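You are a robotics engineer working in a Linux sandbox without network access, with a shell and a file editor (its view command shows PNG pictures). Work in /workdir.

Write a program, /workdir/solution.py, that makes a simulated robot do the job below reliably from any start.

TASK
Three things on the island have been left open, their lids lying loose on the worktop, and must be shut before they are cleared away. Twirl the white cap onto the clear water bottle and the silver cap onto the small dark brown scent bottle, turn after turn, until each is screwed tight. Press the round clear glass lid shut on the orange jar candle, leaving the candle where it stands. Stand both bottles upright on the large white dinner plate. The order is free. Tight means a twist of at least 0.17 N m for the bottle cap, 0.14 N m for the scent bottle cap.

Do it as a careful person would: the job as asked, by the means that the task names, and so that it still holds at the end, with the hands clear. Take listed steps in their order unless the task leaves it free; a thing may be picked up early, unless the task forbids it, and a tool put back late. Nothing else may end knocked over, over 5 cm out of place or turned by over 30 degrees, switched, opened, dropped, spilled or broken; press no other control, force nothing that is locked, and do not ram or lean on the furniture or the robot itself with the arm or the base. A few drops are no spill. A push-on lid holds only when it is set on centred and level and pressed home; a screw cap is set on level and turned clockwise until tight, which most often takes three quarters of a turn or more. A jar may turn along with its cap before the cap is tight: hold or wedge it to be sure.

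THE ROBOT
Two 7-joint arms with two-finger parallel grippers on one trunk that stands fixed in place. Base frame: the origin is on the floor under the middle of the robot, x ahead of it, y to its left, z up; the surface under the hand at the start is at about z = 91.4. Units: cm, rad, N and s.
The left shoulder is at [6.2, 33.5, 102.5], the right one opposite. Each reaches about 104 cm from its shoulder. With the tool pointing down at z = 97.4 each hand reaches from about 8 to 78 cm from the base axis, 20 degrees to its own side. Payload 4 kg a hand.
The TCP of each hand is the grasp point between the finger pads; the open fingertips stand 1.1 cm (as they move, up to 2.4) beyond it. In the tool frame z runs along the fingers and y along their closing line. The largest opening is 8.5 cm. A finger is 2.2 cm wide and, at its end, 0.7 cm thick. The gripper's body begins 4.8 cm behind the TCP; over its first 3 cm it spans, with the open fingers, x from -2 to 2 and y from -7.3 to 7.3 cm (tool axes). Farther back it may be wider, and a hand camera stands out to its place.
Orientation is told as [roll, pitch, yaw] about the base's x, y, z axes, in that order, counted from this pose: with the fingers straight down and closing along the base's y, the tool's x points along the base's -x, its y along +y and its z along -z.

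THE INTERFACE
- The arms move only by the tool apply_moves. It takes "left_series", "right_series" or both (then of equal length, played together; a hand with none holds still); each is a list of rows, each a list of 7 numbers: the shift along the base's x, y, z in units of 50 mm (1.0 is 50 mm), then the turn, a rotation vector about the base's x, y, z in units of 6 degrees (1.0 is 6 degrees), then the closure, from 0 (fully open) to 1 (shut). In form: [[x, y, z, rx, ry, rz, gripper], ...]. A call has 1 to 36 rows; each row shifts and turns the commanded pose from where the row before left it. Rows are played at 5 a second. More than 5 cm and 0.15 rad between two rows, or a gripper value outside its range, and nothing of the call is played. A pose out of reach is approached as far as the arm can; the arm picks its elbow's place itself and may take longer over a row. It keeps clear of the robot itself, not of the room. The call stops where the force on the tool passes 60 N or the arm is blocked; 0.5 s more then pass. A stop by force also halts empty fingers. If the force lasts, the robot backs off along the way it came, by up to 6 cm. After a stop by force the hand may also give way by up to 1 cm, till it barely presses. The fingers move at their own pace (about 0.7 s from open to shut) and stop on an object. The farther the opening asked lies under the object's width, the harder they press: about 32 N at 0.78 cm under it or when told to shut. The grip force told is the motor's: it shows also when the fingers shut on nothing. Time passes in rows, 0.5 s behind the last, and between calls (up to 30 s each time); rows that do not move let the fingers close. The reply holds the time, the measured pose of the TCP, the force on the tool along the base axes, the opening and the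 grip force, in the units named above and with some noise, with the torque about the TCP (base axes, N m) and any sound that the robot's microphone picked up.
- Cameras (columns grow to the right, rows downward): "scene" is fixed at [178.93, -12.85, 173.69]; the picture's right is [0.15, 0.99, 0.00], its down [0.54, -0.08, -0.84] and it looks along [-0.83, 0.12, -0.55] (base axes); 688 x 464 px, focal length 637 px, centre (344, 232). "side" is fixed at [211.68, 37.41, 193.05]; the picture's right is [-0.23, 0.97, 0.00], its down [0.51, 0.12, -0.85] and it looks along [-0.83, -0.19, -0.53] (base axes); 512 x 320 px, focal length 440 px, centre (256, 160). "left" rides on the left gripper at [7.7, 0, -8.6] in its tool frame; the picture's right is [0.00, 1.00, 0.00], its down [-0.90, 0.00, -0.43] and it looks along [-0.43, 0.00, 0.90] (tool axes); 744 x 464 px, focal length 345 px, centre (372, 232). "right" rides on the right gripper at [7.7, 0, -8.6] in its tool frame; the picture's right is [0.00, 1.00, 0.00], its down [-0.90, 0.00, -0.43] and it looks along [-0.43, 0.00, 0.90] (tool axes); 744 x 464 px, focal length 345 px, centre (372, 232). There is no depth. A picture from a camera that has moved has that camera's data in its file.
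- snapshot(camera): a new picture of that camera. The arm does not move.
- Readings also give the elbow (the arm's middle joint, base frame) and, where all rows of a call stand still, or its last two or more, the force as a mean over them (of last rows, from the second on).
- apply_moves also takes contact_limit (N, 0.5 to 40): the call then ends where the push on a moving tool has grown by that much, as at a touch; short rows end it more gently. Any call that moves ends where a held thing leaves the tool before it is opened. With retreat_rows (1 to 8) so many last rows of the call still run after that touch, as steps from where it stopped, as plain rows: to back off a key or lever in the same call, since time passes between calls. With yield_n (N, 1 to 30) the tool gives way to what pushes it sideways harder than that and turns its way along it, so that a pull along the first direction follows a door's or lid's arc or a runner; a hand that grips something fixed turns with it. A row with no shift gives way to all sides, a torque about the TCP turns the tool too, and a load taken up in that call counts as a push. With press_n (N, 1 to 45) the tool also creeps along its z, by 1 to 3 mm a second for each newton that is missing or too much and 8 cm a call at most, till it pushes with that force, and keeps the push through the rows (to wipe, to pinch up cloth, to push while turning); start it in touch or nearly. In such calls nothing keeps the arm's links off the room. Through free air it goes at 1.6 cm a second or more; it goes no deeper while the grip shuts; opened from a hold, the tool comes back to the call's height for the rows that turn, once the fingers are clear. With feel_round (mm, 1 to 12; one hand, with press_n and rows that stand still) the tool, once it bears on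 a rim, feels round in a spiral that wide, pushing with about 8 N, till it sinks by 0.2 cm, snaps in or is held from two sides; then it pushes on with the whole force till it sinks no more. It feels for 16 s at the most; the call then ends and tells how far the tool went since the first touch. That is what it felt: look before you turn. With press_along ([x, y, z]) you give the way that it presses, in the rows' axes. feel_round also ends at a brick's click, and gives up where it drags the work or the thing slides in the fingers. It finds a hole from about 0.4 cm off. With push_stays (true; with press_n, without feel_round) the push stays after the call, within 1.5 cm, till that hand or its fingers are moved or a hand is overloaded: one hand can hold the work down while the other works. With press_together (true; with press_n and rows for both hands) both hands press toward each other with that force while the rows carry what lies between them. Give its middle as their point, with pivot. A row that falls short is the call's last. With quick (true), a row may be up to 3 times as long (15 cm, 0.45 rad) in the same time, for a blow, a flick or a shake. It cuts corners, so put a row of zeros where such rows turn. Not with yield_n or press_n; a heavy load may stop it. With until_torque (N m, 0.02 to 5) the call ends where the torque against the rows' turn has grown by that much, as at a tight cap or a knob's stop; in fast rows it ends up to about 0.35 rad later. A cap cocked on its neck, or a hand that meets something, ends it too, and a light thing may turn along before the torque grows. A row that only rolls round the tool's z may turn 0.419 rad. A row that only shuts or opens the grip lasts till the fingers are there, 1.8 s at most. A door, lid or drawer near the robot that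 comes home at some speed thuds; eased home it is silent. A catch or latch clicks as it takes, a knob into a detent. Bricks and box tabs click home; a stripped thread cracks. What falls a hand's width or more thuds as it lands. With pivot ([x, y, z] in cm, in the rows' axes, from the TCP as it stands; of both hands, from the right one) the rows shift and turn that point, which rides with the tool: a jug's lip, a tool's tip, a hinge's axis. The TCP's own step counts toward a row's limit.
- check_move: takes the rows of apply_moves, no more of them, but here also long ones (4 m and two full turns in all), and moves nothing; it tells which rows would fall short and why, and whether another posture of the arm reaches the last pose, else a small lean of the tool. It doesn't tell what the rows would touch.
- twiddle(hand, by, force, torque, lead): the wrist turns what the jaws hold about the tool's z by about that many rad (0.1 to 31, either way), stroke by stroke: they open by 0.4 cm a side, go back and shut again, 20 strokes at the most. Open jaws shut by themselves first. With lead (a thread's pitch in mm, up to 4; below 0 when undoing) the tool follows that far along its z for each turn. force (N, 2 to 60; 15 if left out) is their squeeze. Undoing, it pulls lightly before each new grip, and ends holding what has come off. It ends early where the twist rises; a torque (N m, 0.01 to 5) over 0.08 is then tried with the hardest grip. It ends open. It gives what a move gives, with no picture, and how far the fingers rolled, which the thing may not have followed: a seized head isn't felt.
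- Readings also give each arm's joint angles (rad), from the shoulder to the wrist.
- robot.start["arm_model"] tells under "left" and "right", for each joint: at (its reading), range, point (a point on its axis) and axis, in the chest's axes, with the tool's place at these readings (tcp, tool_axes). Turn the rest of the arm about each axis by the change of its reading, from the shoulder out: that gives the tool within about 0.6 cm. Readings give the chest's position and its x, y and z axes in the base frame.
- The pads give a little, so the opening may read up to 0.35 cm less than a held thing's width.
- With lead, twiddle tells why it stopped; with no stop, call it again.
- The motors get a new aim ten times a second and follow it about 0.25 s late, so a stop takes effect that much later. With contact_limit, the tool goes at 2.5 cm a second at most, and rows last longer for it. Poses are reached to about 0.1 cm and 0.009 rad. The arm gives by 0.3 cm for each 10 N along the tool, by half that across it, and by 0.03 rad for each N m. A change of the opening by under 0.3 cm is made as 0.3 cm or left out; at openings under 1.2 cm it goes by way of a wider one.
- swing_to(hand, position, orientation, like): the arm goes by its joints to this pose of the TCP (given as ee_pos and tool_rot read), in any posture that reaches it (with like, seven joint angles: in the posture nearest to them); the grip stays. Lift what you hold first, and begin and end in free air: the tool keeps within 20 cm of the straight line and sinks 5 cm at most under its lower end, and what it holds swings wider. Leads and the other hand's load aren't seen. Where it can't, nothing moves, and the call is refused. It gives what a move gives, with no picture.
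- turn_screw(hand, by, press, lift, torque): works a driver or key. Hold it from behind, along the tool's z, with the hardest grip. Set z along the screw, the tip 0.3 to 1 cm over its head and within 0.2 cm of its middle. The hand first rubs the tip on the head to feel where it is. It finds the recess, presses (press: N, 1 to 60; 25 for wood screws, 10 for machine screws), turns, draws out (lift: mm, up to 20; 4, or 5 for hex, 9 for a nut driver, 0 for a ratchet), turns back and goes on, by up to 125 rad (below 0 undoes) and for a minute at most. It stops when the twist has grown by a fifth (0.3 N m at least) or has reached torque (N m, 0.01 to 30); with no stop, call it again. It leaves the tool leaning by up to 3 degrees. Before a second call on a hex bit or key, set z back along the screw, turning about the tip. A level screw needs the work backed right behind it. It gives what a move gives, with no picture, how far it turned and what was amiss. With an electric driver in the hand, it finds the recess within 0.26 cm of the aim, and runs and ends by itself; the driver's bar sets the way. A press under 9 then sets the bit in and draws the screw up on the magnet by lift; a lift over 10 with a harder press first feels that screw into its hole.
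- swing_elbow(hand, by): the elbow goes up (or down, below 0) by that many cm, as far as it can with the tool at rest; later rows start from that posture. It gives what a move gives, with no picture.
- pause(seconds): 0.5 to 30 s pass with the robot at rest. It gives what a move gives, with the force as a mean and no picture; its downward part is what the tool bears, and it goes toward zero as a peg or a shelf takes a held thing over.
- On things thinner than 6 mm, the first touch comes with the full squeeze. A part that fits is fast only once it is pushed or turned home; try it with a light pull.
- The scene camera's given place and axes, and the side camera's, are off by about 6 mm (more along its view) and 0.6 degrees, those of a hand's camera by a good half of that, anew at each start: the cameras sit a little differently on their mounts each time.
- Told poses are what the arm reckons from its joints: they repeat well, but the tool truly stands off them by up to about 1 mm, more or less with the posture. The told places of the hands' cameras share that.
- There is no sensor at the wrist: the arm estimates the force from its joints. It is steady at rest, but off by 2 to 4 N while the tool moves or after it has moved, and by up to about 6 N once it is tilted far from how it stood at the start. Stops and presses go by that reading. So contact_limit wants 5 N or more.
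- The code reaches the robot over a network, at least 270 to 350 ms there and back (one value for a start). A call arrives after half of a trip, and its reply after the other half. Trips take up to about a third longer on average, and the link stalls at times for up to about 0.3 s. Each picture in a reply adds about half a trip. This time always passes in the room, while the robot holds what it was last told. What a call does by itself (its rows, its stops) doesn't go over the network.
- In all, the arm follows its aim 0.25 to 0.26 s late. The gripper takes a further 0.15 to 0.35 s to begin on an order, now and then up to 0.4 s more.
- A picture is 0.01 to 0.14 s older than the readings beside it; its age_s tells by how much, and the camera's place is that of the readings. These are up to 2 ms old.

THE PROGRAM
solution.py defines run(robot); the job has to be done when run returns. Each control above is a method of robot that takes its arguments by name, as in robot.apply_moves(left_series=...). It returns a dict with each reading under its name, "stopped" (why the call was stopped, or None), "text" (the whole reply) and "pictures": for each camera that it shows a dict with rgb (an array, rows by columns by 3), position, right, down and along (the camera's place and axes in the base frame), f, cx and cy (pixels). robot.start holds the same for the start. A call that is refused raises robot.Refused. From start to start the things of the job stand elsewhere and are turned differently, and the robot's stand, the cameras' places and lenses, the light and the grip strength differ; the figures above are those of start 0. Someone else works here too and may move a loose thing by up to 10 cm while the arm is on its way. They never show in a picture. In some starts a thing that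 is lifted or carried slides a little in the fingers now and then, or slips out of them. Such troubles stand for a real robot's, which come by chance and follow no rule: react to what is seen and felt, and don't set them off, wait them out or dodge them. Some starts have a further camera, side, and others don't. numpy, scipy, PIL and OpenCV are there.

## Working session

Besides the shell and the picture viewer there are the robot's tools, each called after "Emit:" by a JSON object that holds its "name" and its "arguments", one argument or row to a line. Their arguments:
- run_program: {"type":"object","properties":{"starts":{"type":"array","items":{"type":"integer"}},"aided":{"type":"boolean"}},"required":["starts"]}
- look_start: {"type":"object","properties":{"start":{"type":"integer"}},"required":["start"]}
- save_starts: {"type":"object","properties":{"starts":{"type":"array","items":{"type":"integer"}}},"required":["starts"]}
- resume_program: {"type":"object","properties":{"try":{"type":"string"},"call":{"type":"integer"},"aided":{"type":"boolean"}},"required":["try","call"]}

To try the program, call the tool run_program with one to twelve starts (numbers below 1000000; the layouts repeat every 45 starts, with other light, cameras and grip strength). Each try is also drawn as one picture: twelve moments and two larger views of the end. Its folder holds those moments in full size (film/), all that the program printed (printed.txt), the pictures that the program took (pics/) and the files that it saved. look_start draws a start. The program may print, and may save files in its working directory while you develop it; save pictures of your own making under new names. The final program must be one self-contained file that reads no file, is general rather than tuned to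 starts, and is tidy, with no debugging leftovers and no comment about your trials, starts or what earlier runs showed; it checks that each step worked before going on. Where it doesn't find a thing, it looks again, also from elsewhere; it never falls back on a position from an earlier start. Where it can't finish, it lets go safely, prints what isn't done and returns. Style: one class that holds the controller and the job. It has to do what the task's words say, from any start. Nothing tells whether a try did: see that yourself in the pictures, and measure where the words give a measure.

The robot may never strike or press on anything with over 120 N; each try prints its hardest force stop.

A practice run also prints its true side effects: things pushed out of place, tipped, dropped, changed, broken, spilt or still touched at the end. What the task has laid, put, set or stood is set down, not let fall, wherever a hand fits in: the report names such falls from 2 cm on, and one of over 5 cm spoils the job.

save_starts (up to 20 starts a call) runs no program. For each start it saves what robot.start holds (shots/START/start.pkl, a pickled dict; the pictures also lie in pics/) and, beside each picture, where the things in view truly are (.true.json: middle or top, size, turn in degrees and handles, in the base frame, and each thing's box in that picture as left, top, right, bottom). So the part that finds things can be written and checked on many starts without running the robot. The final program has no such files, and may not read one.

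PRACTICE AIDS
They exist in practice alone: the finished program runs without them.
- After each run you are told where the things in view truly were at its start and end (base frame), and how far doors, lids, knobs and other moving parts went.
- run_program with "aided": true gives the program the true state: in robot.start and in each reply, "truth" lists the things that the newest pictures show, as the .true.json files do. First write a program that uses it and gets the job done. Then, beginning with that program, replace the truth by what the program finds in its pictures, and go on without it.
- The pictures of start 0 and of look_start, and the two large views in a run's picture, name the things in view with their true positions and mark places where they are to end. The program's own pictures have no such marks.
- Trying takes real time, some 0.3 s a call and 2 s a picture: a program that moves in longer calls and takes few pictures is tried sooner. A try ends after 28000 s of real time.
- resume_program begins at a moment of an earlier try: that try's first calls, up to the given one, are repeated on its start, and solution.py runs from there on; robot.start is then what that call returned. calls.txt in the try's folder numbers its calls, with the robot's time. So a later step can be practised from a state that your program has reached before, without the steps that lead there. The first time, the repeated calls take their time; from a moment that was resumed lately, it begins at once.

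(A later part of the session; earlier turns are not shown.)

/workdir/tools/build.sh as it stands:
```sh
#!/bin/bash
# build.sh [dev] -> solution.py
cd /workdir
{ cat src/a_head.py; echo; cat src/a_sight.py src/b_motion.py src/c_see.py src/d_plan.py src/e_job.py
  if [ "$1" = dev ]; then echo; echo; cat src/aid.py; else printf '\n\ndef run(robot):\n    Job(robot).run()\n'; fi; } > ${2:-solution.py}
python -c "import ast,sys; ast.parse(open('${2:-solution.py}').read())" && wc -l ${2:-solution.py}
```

```bash
cd /workdir; cat src/c_see.py
```

```text
    # ---------------------------------------------------------------- seeing

    def shot(self, camera, picture=None):
        picture = picture or self.robot.snapshot(camera=camera)["pictures"][camera]
        if camera in OTHER:
            return Shot(camera, picture, self.pose(camera), self.opening(camera))
        return Shot(camera, picture, None, None)

    def view(self, shot):
        """The shot's camera and edges, without what its own fingers cover."""
        view = view_of(shot.picture, self.mount.get(shot.camera, np.zeros(6)))
        fingers = []
        if shot.tool:
            half, tip = shot.opening / 2, fingertip(shot.opening)
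            pad = [(1.2, half - 0.1, tip + 0.1), (1.2, half + 0.9, tip + 0.1), (1.2, half - 0.1, tip - 4),
                   (1.3, half + 1.6, tip - 3)]
            links = [(1.5, half + 0.1, tip - 3.8), (1.5, half + 2.3, tip - 3.6), (2, half + 4.6, tip - 6),
                     (2, 7.3, -7.5), (2, 0.4, -7)]
            for part, side in itertools.product((pad, links), (-1, 1)):
                corners = np.array([(flip * x, side * y, z) for x, y, z in part for flip in (-1, 1)])
                fingers.append(shot.tool.p + corners @ shot.tool.R.T)
        return masked(view._replace(edges=edge_maps(shot.picture["rgb"])), fingers)

    def look(self, camera):
        return self.view(self.shot(camera))

    def calibrate_hand(self, hand, shots):
        """Set the hand's camera right, so that its pictures agree about the worktop's speckles."""
        pictures = [shot.picture for shot in shots if shot.camera == hand]
        pairs = [(a, b, *speckle_pairs(a, b)) for a, b in itertools.combinations(pictures, 2)]
        self.mount[hand] = fit_mount(lambda mount: np.concatenate(
            [(on_worktop(view_of(a, mount), in_a) - on_worktop(view_of(b, mount), in_b))[:, :2].ravel() / 0.08
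             for a, b, in_a, in_b in pairs]), 0.3, 0.006)

    def calibrate_scene(self, shot):
        """Set the scene camera right, so that it shows the things where the hands' cameras found them."""
        view = self.view(shot)
        middles, pixels = [], []
        for name in (PLATE, CANDLE, LID, *BOTTLES):
            rough = self.best_match(name, [view], self.place[name], [self.yaw], lattice(6.0, 0.4), 0.2)
            middles.append(self.place[name] + SIZE[name].height / 2 * UP)
            pixels.append(project(view, self.refine(name, [view], rough).foot + SIZE[name].height / 2 * UP))
        self.mount[shot.camera] = fit_mount(
            lambda mount: (project(view_of(shot.picture, mount), np.array(middles)) - pixels).ravel(), 0.8, 0.01)

    def solids(self, name, foot, yaw):
        """The corners of the solids that the thing looks like, with its cap once that is on."""
        circle = section = np.array([level(angle) for angle in np.arange(40) * np.pi / 20])
        if name == SCENT:
            section = (np.sign(circle) * np.abs(circle) ** (2 / SCENT_SQUARENESS) * [1, SCENT_ASPECT, 0]) @ spin(-yaw * UP)
        parts = [(section, rings, 0.0) for rings in SOLIDS[name]]
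        if name in BOTTLES and name in self.shut:
            parts[-1] = circle, SOLIDS[BOTTLES[name].cap][0], SIZE[name].height - BOTTLES[name].seat - 0.25
        lean = self.lean.get(name, UPRIGHT)
        return [foot + np.vstack([radius * shape + (base + z) * UP for z, radius in rings]) @ lean.T
                for shape, rings, base in parts]

    def has_room(self, name, feet, others):
        """Which of these places the thing can have, beside the others; a bottle may be on the plate."""
        free = np.ones(len(feet), bool)
        for other, foot in others.items():
            stacked = {name, other} == {LID, CANDLE} or (PLATE in (name, other) and {name, other} & set(BOTTLES))
            if other != name and not stacked:
                free &= np.hypot(*(feet - foot)[:, :2].T) > 0.75 * (SIZE[name].radius + SIZE[other].radius)
        return free

    def best_match(self, name, views, foot, yaws, shifts, grain, others=None, known=False):
        """The best of these shifts and yaws; what the views leave open about a known thing stays as it was."""
        matches = []
        for yaw in yaws if name == SCENT else [self.yaw]:
            merits = scores = agreement(views, self.solids(name, foot, yaw), shifts, grain) / CLARITY[name]
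            scores *= self.has_room(name, foot + shifts, others or {})
            if known:
                change = np.hypot(np.linalg.norm(foot + shifts - self.place[name], axis=1), 4 * (yaw - self.yaw))
                merits = scores - 0.3 * np.tanh(change / 0.5) ** 2
            best = merits.argmax()
            matches.append((merits[best], Match(scores[best], foot + shifts[best], yaw)))
        return max(matches, key=lambda pair: pair[0])[1]

    def refine(self, name, views, match, known=False):
        for step, turn in ((0.2, 0.09), (0.05, 0.03)):
            yaws = match.yaw + turn * np.arange(-2, 3)
            match = self.best_match(name, views, match.foot, yaws, lattice(4 * step, step), step / 2, known=known)
        return match

    def search(self, name, views, middle, reach, others):
        """The best matches for a thing that stands on the worktop or in the plate, within reach of middle."""
        step = 0.8 if name == SCENT else 0.5
        rough = [self.best_match(name, views, np.array([*middle[:2], WORKTOP]) + cell, ALL_YAWS,
                                 lattice(4.0, step), 0.47 * step, others) for cell in lattice(reach - 4.0, 8.0)]
        matches = []
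        for match in sorted(rough, key=lambda match: -match.score)[:6]:
            if name in BOTTLES and PLATE in others and apart(match.foot, others[PLATE]) < FLOOR_RADIUS + 2:
                match.foot[2] += PLATE_FLOOR
            matches.append(self.refine(name, views, match))
        return sorted(matches, key=lambda match: -match.score)

    def fit_lean(self, name, views, upright, centre):
        """The match of a bottle in the plate; with one side up on the slope it leans inward, and that is noted."""
        inward, trials = level(heading_of(centre - upright.foot)), []
        for angle in np.radians((9, 14, 19)):
            self.lean[name] = spin(np.cross(UP, inward) * angle)
            foot = upright.foot + angle * (3.0 * UP - SIZE[name].height / 2 * inward)
            rough = self.best_match(name, views, foot, ALL_YAWS, lattice(4.0, 0.5), 0.25)
            trials.append((self.refine(name, views, rough), self.lean.pop(name)))
        leaning, lean = max(trials, key=lambda trial: trial[0].score)
        if leaning.score < upright.score + 0.15:
            return upright
        self.lean[name] = lean
        return leaning

    def find_all(self, views, least):
        """The best match for each thing that lies or stands by itself, and those that score under least."""
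        found, middle, self.lean = {}, np.array([64.0, 0.0]), {}

        def search(name):
            return self.search(name, views, middle, 52.0, {other: match.foot for other, match in found.items()})

        for name in (PLATE, CANDLE, SCENT, WATER):
            found[name] = search(name)[0]
            if name in BOTTLES and found[name].foot[2] > WORKTOP:
                found[name] = self.fit_lean(name, views, found[name], found[PLATE].foot)
        if CANDLE not in self.shut:
            mouth = found[CANDLE].foot + (SIZE[CANDLE].height - PLUG_HEIGHT) * UP
            on_jar = self.refine(LID, views, self.best_match(LID, views, mouth, [0.0], lattice(3.0, 0.4), 0.2))
            lying = [match for match in search(LID) if apart(match.foot, mouth) > 8]
            found[LID] = max([on_jar, *lying], key=lambda match: match.score)
        tall = [self.solids(name, found[name].foot, found[name].yaw)[0] for name in (CANDLE, *BOTTLES)]
        views = [masked(view, tall) for view in views]
        caps = [bottle.cap for name, bottle in BOTTLES.items() if name not in self.shut]
        choices = [choice for choice in itertools.product(*map(search, caps))
                   if all(apart(a.foot, b.foot) > 2.5 for a, b in itertools.combinations(choice, 2))]
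        found.update(zip(caps, max(choices, key=lambda choice: sum(match.score for match in choice), default=())))
        return found, [name for name in dict.fromkeys((*found, *caps)) if name not in found or found[name].score < least]

    def survey(self):
        """Find all things afresh, from more places if the first ones do not show them."""
        first = not self.mount
        shots = [self.shot(hand, self.robot.start["pictures"][hand]) for hand in OTHER if self.state is self.robot.start]
        for lookouts, least in zip(LOOKOUTS, (0.7, 0.6)):
            for hand in OTHER:
                side = np.sign(self.arms[hand]["shoulder"][1])
                if self.mount or hand == RIGHT:
                    self.park(OTHER[hand])
                for x, y, z, heading, pitch in lookouts:
                    R = frame(side * np.radians(heading), np.radians(pitch))
                    self.fly(hand, Pose(np.array([x, side * y, z], float), R))
                    self.set_jaws(hand, FULL_OPENING)
                    shots.append(self.shot(hand))
            for hand in OTHER if first else ():
                self.calibrate_hand(hand, shots)
            found, missing = self.find_all([self.view(shot) for shot in shots], least)
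            if not missing:
                break
        else:
            raise Setback(f"the {missing[0]} is nowhere to be seen")
        self.place, self.yaw = {name: match.foot for name, match in found.items()}, found[SCENT].yaw
        if self.area is None:
            hands = [self.robot.start[f"{hand}_ee_pos"] for hand in OTHER]
            self.area = Delaunay([point[:2] for point in (*self.place.values(), *hands)])
            self.calibrate_scene(self.shot("scene", self.robot.start["pictures"]["scene"]))

    def recheck(self, name, views):
        """The thing's best match near its known place; a clearly better one farther off means that it was moved."""
        known = self.place[name]
        rough = self.best_match(name, views, known, [self.yaw], lattice(0.8, 0.4), 0.2, known=True)
        here = self.refine(name, views, rough, known=True)
        if here.score < 0.85:
            there = self.search(name, views, known, 12.0, self.place)[0]
            turned = abs(wrap(there.yaw - here.yaw, np.pi)) > 0.3
            if there.score > max(0.75, 1.3 * here.score) and (apart(there.foot, known) > 1.5 or turned):
                self.place[name] = there.foot
                raise Setback(f"the {name} has been moved")
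        return here

    def watch(self, hand):
        """Make sure that the plate and the tall things have kept their places, on the worktop or in this hand."""
        views = [self.look(hand), self.look("scene")]
        if self.held[hand] and self.held[hand].name in BOTTLES:
            self.follow_slide(hand, views)
        for name in (WATER, SCENT, CANDLE, PLATE):
            if name not in [load.name for load in self.held.values() if load]:
                self.recheck(name, views)

    def confirm(self, hand, name):
        """The place of a thing that the hand's camera must now see where it is thought to be."""
        match = self.recheck(name, [self.look(hand)])
        if match.score < 0.42:
            raise Setback(f"the {name} is not where it was")
        self.place[name] = match.foot
        if name == SCENT:
            self.yaw = match.yaw
        return match.foot

    def follow_slide(self, hand, views):
        """Measure how far the held bottle or cap has slid down in the fingers, and allow for that from now on."""
        name, width, offset = self.held[hand]
        now = self.pose(hand)
        play, drops = (0.3, np.arange(-1.0, 7.0, 0.1)) if name in BOTTLES else (0.1, np.arange(-1.6, 1.0, 0.04))
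        shifts = np.vstack([lattice(play, play) - drop * UP for drop in drops])
        match = self.best_match(name, views, self.place[name], [self.yaw], shifts, play / 3)
        slide = self.place[name][2] - match.foot[2] if match.score > 0.5 else 0.0
        self.held[hand] = Load(name, width, offset - slide * UP @ now.R)
        self.check_hold(hand)
        return slide

    def inspect(self, hand, name):
        """Go to where the hand's camera has a good view of a thing, and confirm its place."""
        top = self.place[name] + SIZE[name].height * UP
        for pitch in np.radians((55, 40, 25, 10)):
            R = frame(self.bearing(hand, top), pitch)
            pose = Pose(top - R @ [-3.0, 0, 14.0], R)
            pose = shifted(pose, max(FLIGHT_Z - 3 - pose.p[2], 0) * UP)
            if self.posture(hand, pose) is not None:
                self.fly(hand, pose)
                self.set_jaws(hand, FULL_OPENING)
                return self.confirm(hand, name)
        raise Setback(f"the {hand} hand gets no view of the {name}")
```

```bash
cd /workdir; cat src/d_plan.py
```

```text
    # ---------------------------------------------------------------- planning

    @contextmanager
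    def supposing(self, name, foot, yaw=None, wary=False):
        """Plan for a while as if the thing stood there; wary plans keep wider margins."""
        before = self.place[name], self.yaw, self.wary
        self.place[name], self.yaw, self.wary = foot, self.yaw if yaw is None else yaw, wary
        try:
            yield
        finally:
            self.place[name], self.yaw, self.wary = before

    def on_plate(self, name):
        """Whether the bottle stands level on the plate's floor."""
        level_stand = name in self.place and name not in self.lean
        return level_stand and apart(self.place[name], self.place[PLATE]) < FLOOR_RADIUS - 2.0

    def free_spots(self, name, room):
        """Free places on the stretch of worktop that the things span, the nearest to this thing first."""
        low, high = self.area.min_bound, self.area.max_bound
        grid = np.mgrid[low[0]:high[0]:4.0, low[1]:high[1]:4.0].reshape(2, -1).T
        grid = np.vstack([self.place[name][:2], grid])
        grid = grid[self.area.find_simplex(grid) >= 0]
        columns = self.columns((name,))
        gaps = np.linalg.norm(grid[:, None] - columns[:, :2], axis=2) - columns[:, 2]
        grid = grid[gaps.min(axis=1) > SIZE[name].radius + room]
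        grid = grid[np.argsort(np.linalg.norm(grid - self.place[name][:2], axis=1))]
        return [np.array([x, y, WORKTOP]) for x, y in grid]

    def load_balls(self, name, pose):
        """Balls, in the tool's frame, round a thing that the hand grips at pose; a bottle may slide down."""
        (radius, height), foot = SIZE[name], self.place[name]
        lowest = 0.5 - SLIDE_ALLOWANCE * (name in BOTTLES)
        balls = [(*(foot + (radius - 0.5) * level(a) + z * UP), 0.5)
                 for a in np.arange(12) * np.pi / 6 for z in {lowest, 0.5}]
        balls = np.array(balls + [(*(foot + z * UP), radius) for z in np.arange(radius, height - 1, 3.0)])
        balls[:, :3] = (balls[:, :3] - pose.p) @ pose.R
        return balls

    def plan_carry(self, name, grip, goal, lift, beside=None):
        """Legs that lift a gripped thing so high over the worktop and bring it over or up to goal."""
        hand, start = grip.hand, grip.way[-1]
        load = [self.load_balls(name, start)]
        lifted = shifted(start, max(WORKTOP + lift - self.place[name][2], 0) * UP)
        over = Pose(np.array([*goal.p[:2], max(lifted.p[2], goal.p[2])]), goal.R)
        balls = np.vstack([self.hand_balls(grip.width), *load])
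        room = min(0.8, self.gap(self.carried(balls, [lifted]), (name,)) - 0.1)
        if room < 0 or self.gap(self.carried(balls, [over]), (name,)) < min(room, 0.5):
            return None
        angles = self.trace(hand, [start, lifted], grip.width, self.place, 0.0, grip.angles, beside=beside)
        if angles is None or self.posture(hand, over) is None:
            return None
        across = level(heading_of(over.p - lifted.p) + np.pi / 2)
        turn = turn_between(start.R, goal.R)
        for swerve, share in itertools.product((0, -8, 8, -16, 16, -24, 24), (0.5, 0.0, 1.0)):
            via = Pose((lifted.p + over.p) / 2 + swerve * across, spin(turn * share) @ start.R)
            if swerve and self.area.find_simplex(via.p[:2]) < 0:
                continue
            way = [lifted, via, over]
            if self.trace(hand, way, grip.width, (name,), min(room, 0.5), angles, load, beside) is not None:
                return way
        return None

    def grip_pose(self, name, foot, R):
        """The pose that grips a thing; on a cap the fingertips are just above its lower edge."""
        if name in BOTTLES:
            height = (BOTTLES[name].top if R[2, 2] < -0.7 else BOTTLES[name].side)[0]
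            return Pose(foot + height * self.lean.get(name, UPRIGHT) @ UP, R)
        slant = np.hypot(R[0, 2], R[1, 2])
        return Pose(foot + (0.2 + 1.1 * slant) * UP - fingertip(2 * SIZE[name].radius) * R[:, 2], R)

    @staticmethod
    def gape(name, width):
        """The opening with which the fingers come to a thing and leave it."""
        return min(width + (3.0 if name in BOTTLES else 1.8), FULL_OPENING)

    def plan_approach(self, hand, name, pose, width, room, beside=None):
        """Legs from flying height to a gripping pose, which also serve to leave it, and the joints there."""
        if name not in BOTTLES or pose.R[2, 2] < -0.7:
            steps = [-(7.0 if name == SCENT else 3.5) * pose.R[:, 2]]
        else:
            steps = [-back * level(heading_of(pose.R[:, 2])) + 1.5 * UP for back in (8.0, 4.0)]
        without = (name, PLATE) if apart(pose.p, self.place[PLATE]) < 8 else (name,)
        for step in steps if self.posture(hand, pose) is not None else ():
            ready = shifted(pose, step)
            if self.gap(self.carried(self.hand_balls(self.gape(name, width)), [ready, pose]), without) >= room:
                way = [self.aloft(hand, ready), ready, pose]
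                angles = self.trace(hand, way, self.gape(name, width), without, room, beside=beside)
                if angles is not None:
                    return way, angles
        return None

    def plan_grips(self, hand, name, pitch, beside=None):
        """Ways to take a bottle or a cap with the fingers at this pitch, the best first."""
        foot = self.place[name]
        bearing = self.bearing(hand, foot)
        if name in BOTTLES:
            width = (BOTTLES[name].side if pitch == SIDEWAYS else BOTTLES[name].top)[1]
        else:
            width = 2 * SIZE[name].radius
        options = [(bearing + turn, width) for turn in (fan(120, 12) if pitch == SIDEWAYS else fan(160, 20))]
        if name == SCENT:
            options = [(self.yaw, width), (self.yaw + np.pi, width)]
            options += [(self.yaw + side * np.pi / 2, SCENT_LENGTH) for side in (-1, 1) if pitch == SIDEWAYS]
            options.sort(key=lambda option: abs(wrap(option[0] - bearing)) + 0.3 * option[1])
        for room in (2.0, 0.8):
            for heading, width in list(options):
                pose = self.grip_pose(name, foot, frame(heading, pitch))
                found = self.plan_approach(hand, name, pose, width, room, beside)
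                if found:
                    options.remove((heading, width))
                    yield Grip(hand, *found, heading, width)

    def plan_move(self, name, targets, grips=None, lifts=LIFTS, beside=None):
        """A grip, and the lowest legs that carry the thing to above one of the targets (foot, yaw or None)."""
        if grips is None:
            pitches = (SIDEWAYS, DOWNWARD) if name in BOTTLES else (DOWNWARD, np.radians(72), np.radians(55))
            grips = [grip for pitch, hand in itertools.product(pitches, OTHER)
                     for grip in itertools.islice(self.plan_grips(hand, name, pitch), 2)]
        goals = []
        for (foot, yaw), grip in itertools.product(targets, grips):
            if self.reach(grip.hand, foot) > max(EASY_REACH, self.reach(OTHER[grip.hand], foot)):
                continue
            start = grip.way[-1]
            radial = wrap(self.bearing(grip.hand, foot) - grip.heading)
            for aside in fan(90, 18) if yaw is None else wrap(yaw - self.yaw - radial, np.pi) + fan(180, 180):
                turn = spin((radial + aside) * UP)
                goal = Pose(foot + turn @ (start.p - self.place[name]), turn @ start.R)
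                angles = self.posture(grip.hand, goal)
                if angles is not None:
                    strain = abs(aside) + np.linalg.norm(goal.p - start.p) / 20 + max(0.9 - angles[3], 0)
                    goals.append((strain + 0.5 * (start.R[2, 2] < -0.7) + 0.3 * (grip.width == SCENT_LENGTH), grip, goal))
        goals.sort(key=lambda option: option[0])
        goals = list(itertools.islice(((grip, goal) for _, grip, goal in goals
                                       if self.plan_approach(grip.hand, name, goal, grip.width, 0.6, beside)), 12))
        for lift, (grip, goal) in itertools.product(lifts, goals):
            way = self.plan_carry(name, grip, goal, lift, beside)
            if way:
                return grip, way, goal
        return None

    def stations(self, name, suits):
        """Free places (foot, yaw or None) for a bottle at which suits() holds with something to spare."""
        for foot in self.free_spots(name, 4.5):
            yaws = [self.bearing(hand, foot) + turn for turn in fan(35, 35) for hand in OTHER]
            for yaw in yaws if name == SCENT else [None]:
                with self.supposing(name, foot, yaw, wary=True):
                    good = suits()
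                if good:
                    yield foot, yaw

    def plan_shift(self, name, suits):
        """A move of a bottle to a nearby station, and a low one if there is any."""
        stations, targets = self.stations(name, suits), []
        while len(targets) < 40 and (more := list(itertools.islice(stations, 5))):
            targets += more
            plan = self.plan_move(name, more, lifts=LIFTS[:2])
            if plan:
                return plan
        return self.plan_move(name, targets)

    def twirl_pose(self, hand, name, neck):
        """The pose in which the held cap just meets the neck."""
        return self.grip_pose(BOTTLES[name].cap, neck, frame(self.bearing(hand, neck), DOWNWARD))

    def plan_capping(self, name):
        """A side grip on the bottle, where it stands, beside which the other hand can fetch and twirl the cap."""
        cap = BOTTLES[name].cap
        sweep = np.array([(*(radius * level(a) + z * UP), size) for a in np.arange(12) * np.pi / 6
                          for radius, z, size in ((7.2, -9.6, 2.6), (3.5, -3.0, 2.0))])
        for capper in self.nearest_first(cap):
            on = self.twirl_pose(capper, name, self.place[name] + SIZE[name].height * UP)
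            way = [shifted(on, 6 * UP), shifted(on, -1.5 * UP)]
            if self.trace(capper, way, 4.0, (name,), 1.5, load=[sweep]) is None:
                continue
            for hold in itertools.islice(self.plan_grips(OTHER[capper], name, SIDEWAYS), 2):
                arm = self.body(hold.hand, hold.angles, hold.width)
                if self.trace(capper, way, 4.0, (name,), 1.5, beside=arm[:10]) is not None:
                    if self.plan_fetch(capper, name, arm):
                        return hold
        return None

    def plan_fetch(self, hand, name, arm):
        """A grip on the bottle's cap, and legs that carry it to where the hand's camera sees the neck."""
        cap = BOTTLES[name].cap
        on = self.twirl_pose(hand, name, self.place[name] + SIZE[name].height * UP)
        watch = shifted(on, 3.0 * UP - 3.0 * on.R[:, 0])
        for grip in itertools.islice(self.plan_grips(hand, cap, DOWNWARD, arm), 2):
            for lift in LIFTS:
                way = self.plan_carry(cap, grip, watch, lift, arm)
                if way:
                    return grip, [*way, watch]
        return None

    def plan_plating(self, name, grips=None):
        """A move onto the plate: the first bottle goes to its far side, the second across from it."""
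        centre = self.place[PLATE] + PLATE_FLOOR * UP
        there = [self.place[other] for other in BOTTLES if other != name and self.on_plate(other)]
        if there:
            sides = heading_of(centre - there[0]) + fan(12, 12)
            feet = [there[0] + (BOTTLES[WATER].slot + BOTTLES[SCENT].slot) * level(side) for side in sides]
        else:
            feet = [centre + BOTTLES[name].slot * level(self.bearing(LEFT, centre) + side) for side in fan(15, 15)]
        return self.plan_move(name, [(np.array([*foot[:2], centre[2]]), None) for foot in feet], grips)

    @staticmethod
    def finger_pose(tip, heading, pitch, roll, opening):
        """The pose, with one finger above the other, that has the inner edge of the lower one's end at tip."""
        R = frame(heading, pitch, roll)
        return Pose(tip - R @ [0, np.sign(roll) * opening / 2, fingertip(opening)], R)

    def scoop_legs(self, foot, heading, roll):
        """Down before the lid, in under its rim, up with the rim until it lies flat on the finger."""
        stages = ((8.0, 4.0, 33), (6.5, 0.75, 33), (3.7, 0.75, 33), (2.7, 2.2, 18))
        return [self.finger_pose(foot - before * level(heading) + height * UP, heading, np.radians(pitch), roll,
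                                 SCOOP_OPENING) for before, height, pitch in stages]

    def lid_pose(self, foot, heading, roll):
        """The pose that holds the lid level with its underside at foot."""
        tip = foot - (PLUG_RADIUS + 0.33) * level(heading) + PLUG_HEIGHT * UP
        return self.finger_pose(tip, heading, 0.0, roll, RIM_THICKNESS)

    def plan_lid(self, hand):
        """The scoop's heading and roll, and legs that carry the lid from there to above the jar."""
        foot, mouth = self.place[LID], self.place[CANDLE] + SIZE[CANDLE].height * UP
        for room, turn, roll in itertools.product((2.0, 0.7), fan(105, 15), (np.pi / 2, -np.pi / 2)):
            heading = self.bearing(hand, foot) + turn
            scoop = self.scoop_legs(foot, heading, roll)
            raised = foot + 1.5 * level(heading) + LIFTS[1] * UP
            way = [self.aloft(hand, scoop[0]), *scoop, self.lid_pose(raised, heading, roll)]
            if self.gap(np.array([[*(foot + 2.5 * level(heading) + UP), SIZE[LID].radius]]), (LID,)) < 0.5:
                continue
            angles = self.trace(hand, way, SCOOP_OPENING, (LID,), room)
            for final in self.bearing(hand, mouth) + fan(105, 15) if angles is not None else ():
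                on, over = (self.lid_pose(mouth + z * UP, final, roll) for z in (-0.4, 2.5))
                out = shifted(on, -3.0 * level(final))
                if self.trace(hand, [over, on, out, shifted(out, 6 * UP)], 1.7, (LID, CANDLE), room) is None:
                    continue
                with self.supposing(LID, raised):
                    for lift in (LIFTS[1], 13.8, LIFTS[-1]):
                        carry = self.plan_carry(LID, Grip(hand, way, angles, heading, RIM_THICKNESS), over, lift)
                        if carry:
                            return heading, roll, [way[-1], *carry, over]
        return None

    def plan_press(self, hand):
        """Legs that bring the shut fingers' lower edge onto the middle of the lid on the jar."""
        top = self.place[LID] + SIZE[LID].height * UP
        for pitch, turn in itertools.product(np.radians((80, 65, 50, 40, 30, 22, 15)), fan(90, 15)):
            R = frame(self.bearing(hand, top) + turn, pitch)
            touch = Pose(top - R @ [-1.1, 0, fingertip(0.0)], R)
            ready = shifted(touch, 6 * UP)
            angles = self.posture(hand, ready)
            if angles is not None and angles[3] > 0.5:
                way = [self.aloft(hand, ready), ready, touch]
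                if self.trace(hand, way, 0.0, (LID, CANDLE), 1.5) is not None:
                    return way
        return None
```

```bash
cd /workdir; cat src/e_job.py
```

```text
    # ---------------------------------------------------------------- taking and setting down

    def is_empty(self, hand):
        """Whether the fingers have got to the opening asked of them, with nothing in their way."""
        return self.opening(hand) < (1 - self.closure[hand]) * FULL_OPENING + 0.18

    def check_hold(self, hand):
        """Follow the held thing's place, and make sure that the fingers still have it."""
        name, width, offset = self.held[hand]
        now = self.pose(hand)
        self.place[name] = now.p + now.R @ offset
        if self.is_empty(hand) or abs(self.opening(hand) - width) > 0.25 + 0.07 * width:
            raise Setback(f"the {hand} hand does not hold the {name} as it should")

    def shut_on(self, hand, name, width):
        """Shut the jaws on a thing, which draws it onto their middle plane; a thin wall gets a light squeeze."""
        for under in (0.05, 0.36, 0.67, 1.0) if name == WATER else (1.0,):
            self.set_jaws(hand, width - under)
            if self.state[f"{hand}_finger_force"] > LIGHT_SQUEEZE:
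                break
        now = self.pose(hand)
        self.held[hand] = Load(name, width, (self.place[name] - now.p) @ now.R * [1, 0, 1])
        self.check_hold(hand)

    def take(self, name, grip):
        """Come to a thing, looking on the way, and shut the jaws on it."""
        hand, (above, ready, planned) = grip.hand, grip.way
        self.fly(hand, above)
        self.set_jaws(hand, self.gape(name, grip.width))
        self.watch(hand)
        self.go(hand, ready)
        foot = self.confirm(hand, name)
        turn = wrap(self.yaw - grip.heading, np.pi / 2) if name == SCENT else 0.0
        pose = self.grip_pose(name, foot, spin(turn * UP) @ planned.R)
        self.go(hand, shifted(pose, ready.p - planned.p), shifted(pose, 0.1 * UP), pace=1.5)
        self.settle(hand, pose, 0.12)
        self.shut_on(hand, name, grip.width)

    def present_grip(self, hand):
        now = self.pose(hand)
        return Grip(hand, [now], self.angles(hand), heading_of(np.cross(UP, now.R[:, 1])), self.held[hand].width)

    def carry(self, hand, way, pace=2.2):
        before = self.pose(hand)
        try:
            self.go(hand, *way, pace=pace)
        finally:
            if self.held[hand].name == SCENT:
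                self.yaw += turn_between(before.R, self.pose(hand).R)[2]
        self.check_hold(hand)

    def touch_down(self, hand, height):
        """Lower the held thing until it stands, with the hand at about this height unless the thing has slid."""
        for _ in range(4):
            before = self.pose(hand).p[2]
            if not self.lower(hand, before - height + 1.5, 0.35):
                raise Setback(f"the {self.held[hand].name} found nothing to stand on")
            if self.pose(hand).p[2] < height + 0.4 or self.pose(hand).p[2] > before - 0.4:
                break

    def deliver(self, hand, way, goal):
        """Carry the held thing along these legs, set it down under their end, and leave it."""
        name, _, offset = self.held[hand]
        way = legs([self.pose(hand), *way], 2.0, 0.1)
        reach = SIZE[PLATE].radius + SIZE[name].radius + 1.5
        near = [apart(pose.p, self.place[PLATE]) < reach and pose.p[2] > way[-1].p[2] - 1 for pose in way]
        stop = near.index(True) if apart(goal.p, self.place[PLATE]) < 8 else 0
        for part in filter(None, (way[:stop], way[stop:])):
            if np.linalg.norm(self.held[hand].offset - offset) > SLIDE_ALLOWANCE - 1.3:
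                raise Setback(f"the {name} has slid too far down in the fingers")
            self.carry(hand, part)
            self.watch(hand)
        self.touch_down(hand, goal.p[2] + (goal.R @ (offset - self.held[hand].offset))[2])
        self.place[name] = goal.p + goal.R @ offset
        self.let_go(hand)
        self.confirm(hand, name)
        self.rise(hand)

    def let_go(self, hand):
        """Open the fingers round a thing that stands by itself, and draw them back from it."""
        name, width, _ = self.held[hand]
        self.set_jaws(hand, self.gape(name, max(width, self.opening(hand))))
        self.held[hand] = None
        self.lean.pop(name, None)
        now = self.pose(hand)
        found = self.plan_approach(hand, name, now, width, 0.0)
        self.go(hand, found[0][1] if found else shifted(now, -4 * now.R[:, 2]), pace=1.2)

    def move(self, name, grip, way, goal):
        self.park(OTHER[grip.hand])
        self.take(name, grip)
        self.deliver(grip.hand, way, goal)

    # ---------------------------------------------------------------- the bottles

    def try_neck(self, hand, on, seat):
        """Lower the held cap gently through this pose, and tell whether it has sunk over the neck."""
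        now, over = self.pose(hand), shifted(on, 0.5 * UP)
        self.carry(hand, [shifted(now, (over.p - now.p) * UP), over], 1.0)
        self.settle(hand, over, 0.1)
        touched = self.lower(hand, 0.5 + seat + 0.9)
        self.check_hold(hand)
        return touched and on.p[2] - self.pose(hand).p[2] > seat - 0.3

    def set_cap_on(self, hand, name):
        """Seat the held cap on the held bottle, trying ever farther round where the neck seems to be."""
        cap, seat = BOTTLES[name].cap, BOTTLES[name].seat
        now, view = self.pose(hand), self.look(hand)
        self.check_hold(OTHER[hand])
        self.follow_slide(hand, [view])
        seen = self.refine(name, [view], Match(0.0, self.place[name], self.yaw), known=True).foot
        neck = np.array([*(2 * seen + self.place[name])[:2] / 3, WORKTOP + SIZE[name].height])
        on = Pose(neck - now.R @ self.held[hand].offset, now.R)
        self.carry(hand, [shifted(on, 1.5 * UP)], 1.0)
        misses = sorted(lattice(0.45, 0.15), key=np.linalg.norm)
        if not any(self.try_neck(hand, shifted(on, miss), seat) for miss in misses):
            return False
        self.place[cap][2] = neck[2] - seat
        self.renew_grip(hand)
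        return True

    def renew_grip(self, hand):
        """Take a seated cap anew if it has crept up or down in the fingers."""
        (cap, width, _), now = self.held[hand], self.pose(hand)
        creep = self.grip_pose(cap, self.place[cap], now.R).p[2] - now.p[2]
        if abs(creep) > 0.3:
            self.set_jaws(hand, width + 0.8)
            self.go(hand, shifted(now, creep * UP), pace=0.3)
            self.shut_on(hand, cap, width)

    def twirl(self, hand, name):
        """Turn the cap until it is tight; one that binds early or never is taken off again."""
        bottle, rolled = BOTTLES[name], 0.0
        for _ in range(2):
            reply = self.call("twiddle", hand=hand, by=12.0, torque=bottle.tight + TWIST_MARGIN, lead=THREAD_LEAD_MM)
            rolled += abs(reply["fingers rolled"])
            tight = "torque asked" in (reply["stopped"] or "")
            if tight:
                break
        if tight and rolled > LEAST_TWIRL:
            self.closure[hand] = 1 - self.opening(hand) / FULL_OPENING
            return True
        self.call("twiddle", hand=hand, by=-14.0, lead=-THREAD_LEAD_MM)
        self.set_jaws(hand, self.held[hand].width - 1.0)
        return False

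    def cap_bottle(self, name, hold):
        """Hold the bottle where it stands, cap it with the other hand, and take it on to the plate if possible."""
        holder, capper, cap = hold.hand, OTHER[hold.hand], BOTTLES[name].cap
        self.park(capper)
        self.take(name, hold)
        plan = self.plan_fetch(capper, name, self.body(holder, self.angles(holder), hold.width))
        if not plan:
            raise Setback(f"the {capper} hand cannot bring the {cap}")
        grip, way = plan
        self.take(cap, grip)
        self.carry(capper, way)
        for _ in range(3):
            if self.set_cap_on(capper, name) and self.twirl(capper, name):
                break
            self.go(capper, shifted(self.pose(capper), 2.5 * UP), pace=1.0)
            self.unwind(capper)
            self.carry(capper, way[-1:], 1.0)
        else:
            raise Setback(f"the {cap} does not screw on")
        self.held[capper] = None
        self.shut.add(name)
        del self.place[cap]
        self.go(capper, shifted(self.pose(capper), 4 * UP), pace=1.5)
        self.park(capper)
        self.check_hold(holder)
        plan = self.plan_plating(name, [self.present_grip(holder)])
        if plan:
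            self.deliver(holder, *plan[1:])
        else:
            self.let_go(holder)
            self.rise(holder)

    def shut_a_bottle(self, names):
        """Cap one of these bottles, or first make that possible by moving the bottle or its cap."""
        for name in names:
            hold = self.plan_capping(name)
            if hold:
                return self.cap_bottle(name, hold)
            plan = self.plan_shift(name, lambda: self.plan_capping(name))
            if plan:
                return self.move(name, *plan)
        for name in names:
            cap = BOTTLES[name].cap
            plan = self.plan_move(cap, [(foot, None) for foot in self.free_spots(cap, 10.0)[1:7]])
            if plan:
                return self.move(cap, *plan)
        raise Setback(f"the hands find no way to cap the {names[0]}")

    def plate_bottle(self, name):
        """Take a shut bottle to the plate, or first to where it stands level and can be taken there."""
        plan = None if name in self.lean else self.plan_plating(name)
        plan = plan or self.plan_shift(name, lambda: self.plan_plating(name))
        if not plan:
            raise Setback(f"no hand can bring the {name} to the plate")
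        self.move(name, *plan)

    # ---------------------------------------------------------------- the candle

    def first_able(self, name, planner, task):
        """The hand nearest to a thing for which the planner finds a plan, and that plan."""
        for hand in self.nearest_first(name):
            plan = planner(hand)
            if plan:
                self.park(OTHER[hand])
                return hand, plan
        raise Setback(f"no hand can {task}")

    def scoop_lid(self, hand, heading, roll):
        """Slide one finger under the lid's rim and pinch the rim; tell the legs that did it."""
        ready = self.scoop_legs(self.inspect(hand, LID), heading, roll)[0]
        self.fly(hand, self.aloft(hand, ready))
        self.set_jaws(hand, SCOOP_OPENING)
        self.watch(hand)
        self.go(hand, ready)
        _, before, under, tipped = scoop = self.scoop_legs(self.confirm(hand, LID), heading, roll)
        self.go(hand, shifted(before, 0.2 * UP), pace=1.0)
        self.settle(hand, before, 0.1)
        self.go(hand, under, tipped, pace=0.4)
        self.set_jaws(hand, 0.0)
        level_grip = self.lid_pose(np.zeros(3), heading, roll)
        self.held[hand] = Load(LID, RIM_THICKNESS, -level_grip.p @ level_grip.R)
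        return scoop

    def lay_lid_back(self, hand, way, scoop):
        """Undo the carrying and the scooping."""
        if not self.is_empty(hand):
            passed = 1 + int(np.argmin([np.linalg.norm(pose.p - self.pose(hand).p) for pose in way]))
            self.play(hand, way[:passed][::-1], 1.2)
            self.set_jaws(hand, SCOOP_OPENING)
            self.play(hand, scoop[-2::-1], 0.4)
        self.held[hand] = None

    def set_lid_on(self):
        """Lay the lid loosely in the jar's mouth."""
        hand, (heading, roll, way) = self.first_able(LID, self.plan_lid, "bring the lid to the candle")
        self.inspect(hand, CANDLE)
        scoop = self.scoop_lid(hand, heading, roll)
        try:
            self.check_hold(hand)
            self.carry(hand, way[:1], 0.7)
            self.carry(hand, way[1:])
            self.watch(hand)
            mouth = self.confirm(hand, CANDLE) + SIZE[CANDLE].height * UP
            R = way[-1].R
            self.settle(hand, Pose(mouth + 0.7 * UP - R @ self.held[hand].offset, R), 0.08)
        except Setback:
            self.lay_lid_back(hand, legs([scoop[-1], scoop[-1], *way], 2.0, 0.1), scoop)
            raise
        self.lower(hand, 1.8)
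        self.held[hand], self.snapped = None, False
        self.place[LID] = mouth - PLUG_HEIGHT * UP
        self.closure[hand] = 1 - 1.7 / FULL_OPENING
        eased = shifted(self.pose(hand), 0.3 * UP)
        self.go(hand, eased)
        self.go(hand, shifted(eased, -3.0 * R[:, 2]), pace=0.3)
        self.go(hand, shifted(eased, 6 * UP - 3.0 * R[:, 2]))

    def press_lid(self):
        """Press on the lid's middle until it snaps home; a lid that lies askew is first slid to the jar's middle."""
        hand, (above, ready, touch) = self.first_able(CANDLE, self.plan_press, "reach the lid on the candle")
        planned = self.place[LID]
        self.fly(hand, above)
        self.set_jaws(hand, FULL_OPENING)
        self.watch(hand)
        self.go(hand, ready)
        touch = shifted(touch, self.confirm(hand, LID) - planned)
        self.set_jaws(hand, 0.0)
        self.go(hand, shifted(touch, 2.0 * UP), pace=1.5)
        self.touch_down(hand, touch.p[2])
        askew = (self.place[CANDLE] - self.place[LID]) * [1, 1, 0]
        if not self.snapped and np.linalg.norm(askew) > 0.6:
            self.play(hand, [shifted(self.pose(hand), askew)], 0.15, press_n=5, press_along=[0, 0, -1])
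        for force in (14, 20, 26):
            self.stand_still(hand, 6, press_n=force, press_along=[0, 0, -1])
            if self.snapped:
                self.shut.add(CANDLE)
                del self.place[LID]
                break
        self.go(hand, ready, pace=1.5)
        if CANDLE not in self.shut:
            raise Setback("the lid did not snap home")

    # ---------------------------------------------------------------- the job

    def put_down(self, hand):
        """Stand the held thing on the nearest free place, or else on what is under it."""
        name, _, offset = self.held[hand]
        now, other = self.pose(hand), OTHER[hand]
        self.place[name] = now.p + now.R @ offset
        height = self.place[name][2] - WORKTOP
        if height > 0.4 and not self.is_empty(hand):
            beside = self.body(other, self.angles(other), self.opening(other)) - [0, 0, 0, 1.5]
            for foot in self.free_spots(name, 3.0):
                plan = self.plan_move(name, [(foot, None)], [self.present_grip(hand)], beside=beside)
                if plan:
                    self.play(hand, plan[1], 2.2)
                    break
            self.touch_down(hand, now.p[2] - height)
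        self.let_go(hand)

    def clear_hands(self):
        """Set down what the hands hold, and raise them; the upper hand goes first."""
        for hand in sorted(OTHER, key=lambda hand: -self.pose(hand).p[2]):
            if self.held[hand]:
                self.put_down(hand)
            elif self.pose(hand).p[2] < FLIGHT_Z - 8:
                self.play(hand, [shifted(self.pose(hand), -3 * self.pose(hand).R[:, 2])], 1.5)
            self.rise(hand)
            if self.pose(OTHER[hand]).p[2] < FLIGHT_Z - 8:
                self.park(hand)

    def left_to_do(self):
        return ([f"the {name} is not shut" for name in (WATER, SCENT, CANDLE) if name not in self.shut]
                + [f"the {name} is not on the plate" for name in BOTTLES if not self.on_plate(name)])

    def next_step(self):
        """Do one step of what is left."""
        waiting = [name for name in BOTTLES if name in self.shut and not self.on_plate(name)]
        opened = [name for name in BOTTLES if name not in self.shut]
        if waiting:
            self.plate_bottle(waiting[0])
        elif opened:
            self.shut_a_bottle(opened)
        elif self.place[LID][2] < WORKTOP + 5:
            self.set_lid_on()
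        else:
            self.press_lid()

    def run(self):
        """Look, work, and look again, until a look shows the job done or the setbacks are too many."""
        setbacks = []
        for _ in range(10):
            try:
                self.clear_hands()
                self.survey()
                if not self.left_to_do():
                    return print("The job is done.")
                for _ in range(12):
                    if self.left_to_do():
                        self.next_step()
            except Setback as setback:
                print(f"Setback: {setback}.")
                setbacks.append(str(setback))
                if setbacks[-3:] == [str(setback)] * 3:
                    break
        for _ in range(2):
            with suppress(Setback):
                self.clear_hands()
        return print("Not done: " + ("; ".join(self.left_to_do()) or "the last look, to check the work") + ".")
```

```bash
cd /workdir; tools/build.sh dev; cat src/aid.py; cat tools/sum.sh; cat dev/elbow.py
```

```text
1466 solution.py
import builtins, pickle, time, traceback
LOG = open("log.txt", "w")


def print(*words):
    builtins.print(*words, file=LOG, flush=True)
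    if not str(words[0]).startswith(" "):
        builtins.print(str(words[0])[:130])


TRUE = {"water bottle": WATER, "room scent bottle": SCENT, "jar candle": CANDLE, "dinner plate": PLATE,
        "bottle cap": WHITE_CAP, "scent bottle cap": SILVER_CAP, "candle lid": LID}


class Logged(Job):
    count = 0
    truth = {}

    def call(self, control, **arguments):
        t = time.time()
        try:
            r = super().call(control, **arguments)
        except Setback as e:
            print("   REFUSED", control, e); raise
        hand = arguments.get("hand") or next(k for k in arguments if "series" in k).split("_")[0]
        extra = [x for x in r["text"].split("\n") if not x.startswith(("left_", "right_", "chest", "clock", "left joints", "right joints"))]
        opts = {k: v for k, v in arguments.items() if "series" not in k and k not in ("hand", "position", "orientation", "like")}
        self.count += 1
        who = [f.name for f in traceback.extract_stack()[:-1] if f.name not in ("call", "play", "go", "run", "next_step", "<module>", "stand_still")][-2:]
        print("  #%d t=%.0f %s %s %s p=%s w=%.2f gf=%.0f F=%s q=%s %s (%.0fs)" % (
            self.count, r["clock"], "/".join(who), hand[0], opts or "", r[hand + "_ee_pos"], r[hand + "_opening"], r[hand + "_finger_force"],
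            r[hand + "_ft_force"], np.round(r[hand + "_joint angles"], 1).tolist(),
            "; ".join(extra).replace("; the commanded pose now lies on the row's line, as far along as the tool got", "").replace("the force on the tool changed by as much as was asked", "touch"), time.time() - t))
        return r

    def shot(self, camera, picture=None):
        if picture is not None:
            return super().shot(camera, picture)
        r = self.robot.snapshot(camera=camera)
        self.count += 1
        pic = r["pictures"][camera]
        tag = [f.name for f in traceback.extract_stack()[:-1] if f.name not in ("look", "<listcomp>")][-1]
        truth = {TRUE[t["name"]]: t for t in r.get("truth") or [] if t["name"] in TRUE}
        self.truth = {**self.truth, **truth}
        state = {k: v for k, v in self.state.items() if k not in ("pictures", "truth", "arm_model", "text")}
        small = dict(pic, rgb=cv2.imencode(".png", pic["rgb"])[1])
        pickle.dump({"pic": small, "truth": truth, "state": state, "camera": camera, "tag": tag, "held": {h: l and tuple(l) for h, l in self.held.items()},
                     "place": dict(self.place), "yaw": self.yaw, "shut": set(self.shut), "mount": dict(self.mount)},
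                    open("s_%03d_%s_%s.pkl" % (self.count, camera, tag), "wb"))
        for name, t in truth.items():
            if t["tilt"] > 6 and name != LID:
                print("   TILTED", name, t["centre"], t["tilt"])
            for hand, load in self.held.items():
                if load and load.name == name and name != LID and abs(self.pose(hand).p[2] + (self.pose(hand).R @ load.offset)[2] - t["foot_top_z"][0]) > 0.6:
                    print("   SLID", name, round(self.pose(hand).p[2] + (self.pose(hand).R @ load.offset)[2] - t["foot_top_z"][0], 2))
        return super().shot(camera, pic)

    def error(self, name, match):
        t = self.truth.get(name)
        text = "%s %s s=%.2f" % (name, match.foot.round(1).tolist(), match.score)
        if t:
            text += " err=%s" % (match.foot - [*t["centre"][:2], t["foot_top_z"][0]]).round(2).tolist()
            if name == SCENT:
                text += " yaw err %.0f" % np.degrees(wrap(match.yaw - np.radians(t["yaw"]), np.pi))
        return text

    def find_all(self, views, least):
        t = time.process_time()
        found, missing = super().find_all(views, least)
        print("   mounts", {k: (v * [1, 1, 1, 57, 57, 57]).round(2).tolist() for k, v in self.mount.items()})
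        for name, match in found.items():
            print("   found", self.error(name, match))
        print("   missing", missing, "%.0fs" % (time.process_time() - t))
        return found, missing

    def follow_slide(self, hand, views):
        slide = super().follow_slide(hand, views)
        name, _, offset = self.held[hand]
        t = self.truth.get(name)
        print("   slide %s %.2f" % (name, slide), "err", t and (self.place[name] - [*t["centre"][:2], t["foot_top_z"][0]]).round(2).tolist())
        return slide

    def refine(self, name, views, match, **options):
        match = super().refine(name, views, match, **options)
        stack = [f.name for f in traceback.extract_stack()]
        if stack[-2] == "set_cap_on" or (stack[-2] == "recheck" and "confirm" in stack):
            print("   saw", self.error(name, match))
        return match


def run(robot):
    pickle.dump({c: dict(p, rgb=cv2.imencode(".png", p["rgb"])[1]) for c, p in robot.start["pictures"].items()}, open("start_pics.pkl", "wb"))
    pickle.dump({k: v for k, v in robot.start.items() if k != "pictures"}, open("start_state.pkl", "wb"))
    Logged(robot).run()
#!/bin/bash
# sum.sh NNN : anomalies of a batch
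for d in /workdir/runs/$1_start*; do echo "== $(basename $d) $(tail -1 $d/log.txt | cut -c1-100) | rolled $(grep -o 'fingers rolled: [-0-9.]*' $d/log.txt | cut -d' ' -f3 | tr '\n' ' ') feel $(grep -c feel_round $d/log.txt) surveys $(grep -c '   missing' $d/log.txt)"
grep -n "Setback\|left the tool\|SLID\|TILTED\|REFUSED\|blocked\|thud\|press_n': 5\|missing \['\|crack" $d/log.txt | sed 's/ q=\[[^]]*\]//; s/; the commanded pose.*//; s/ F=\[[^]]*\]//' | cut -c1-190 | head -${2:-8}; done
import glob,re,numpy as np
rows=[]
for log in sorted(glob.glob('runs/0*/log.txt')):
    if int(log[5:8])<16: continue
    for l in open(log):
        m=re.search(r'#(\d+) t=\d+ (\S+) ([lr]) .*q=(\[.*?\])',l)
        if m:
            q=eval(m.group(4)); rows.append((102.5+42*np.cos(q[1]),log[5:-8],m.group(1),m.group(2),q))
rows.sort(); seen=set()
for r in rows[:400]:
    if r[1] not in seen: print("%.0f"%r[0],*r[1:]); seen.add(r[1])
```

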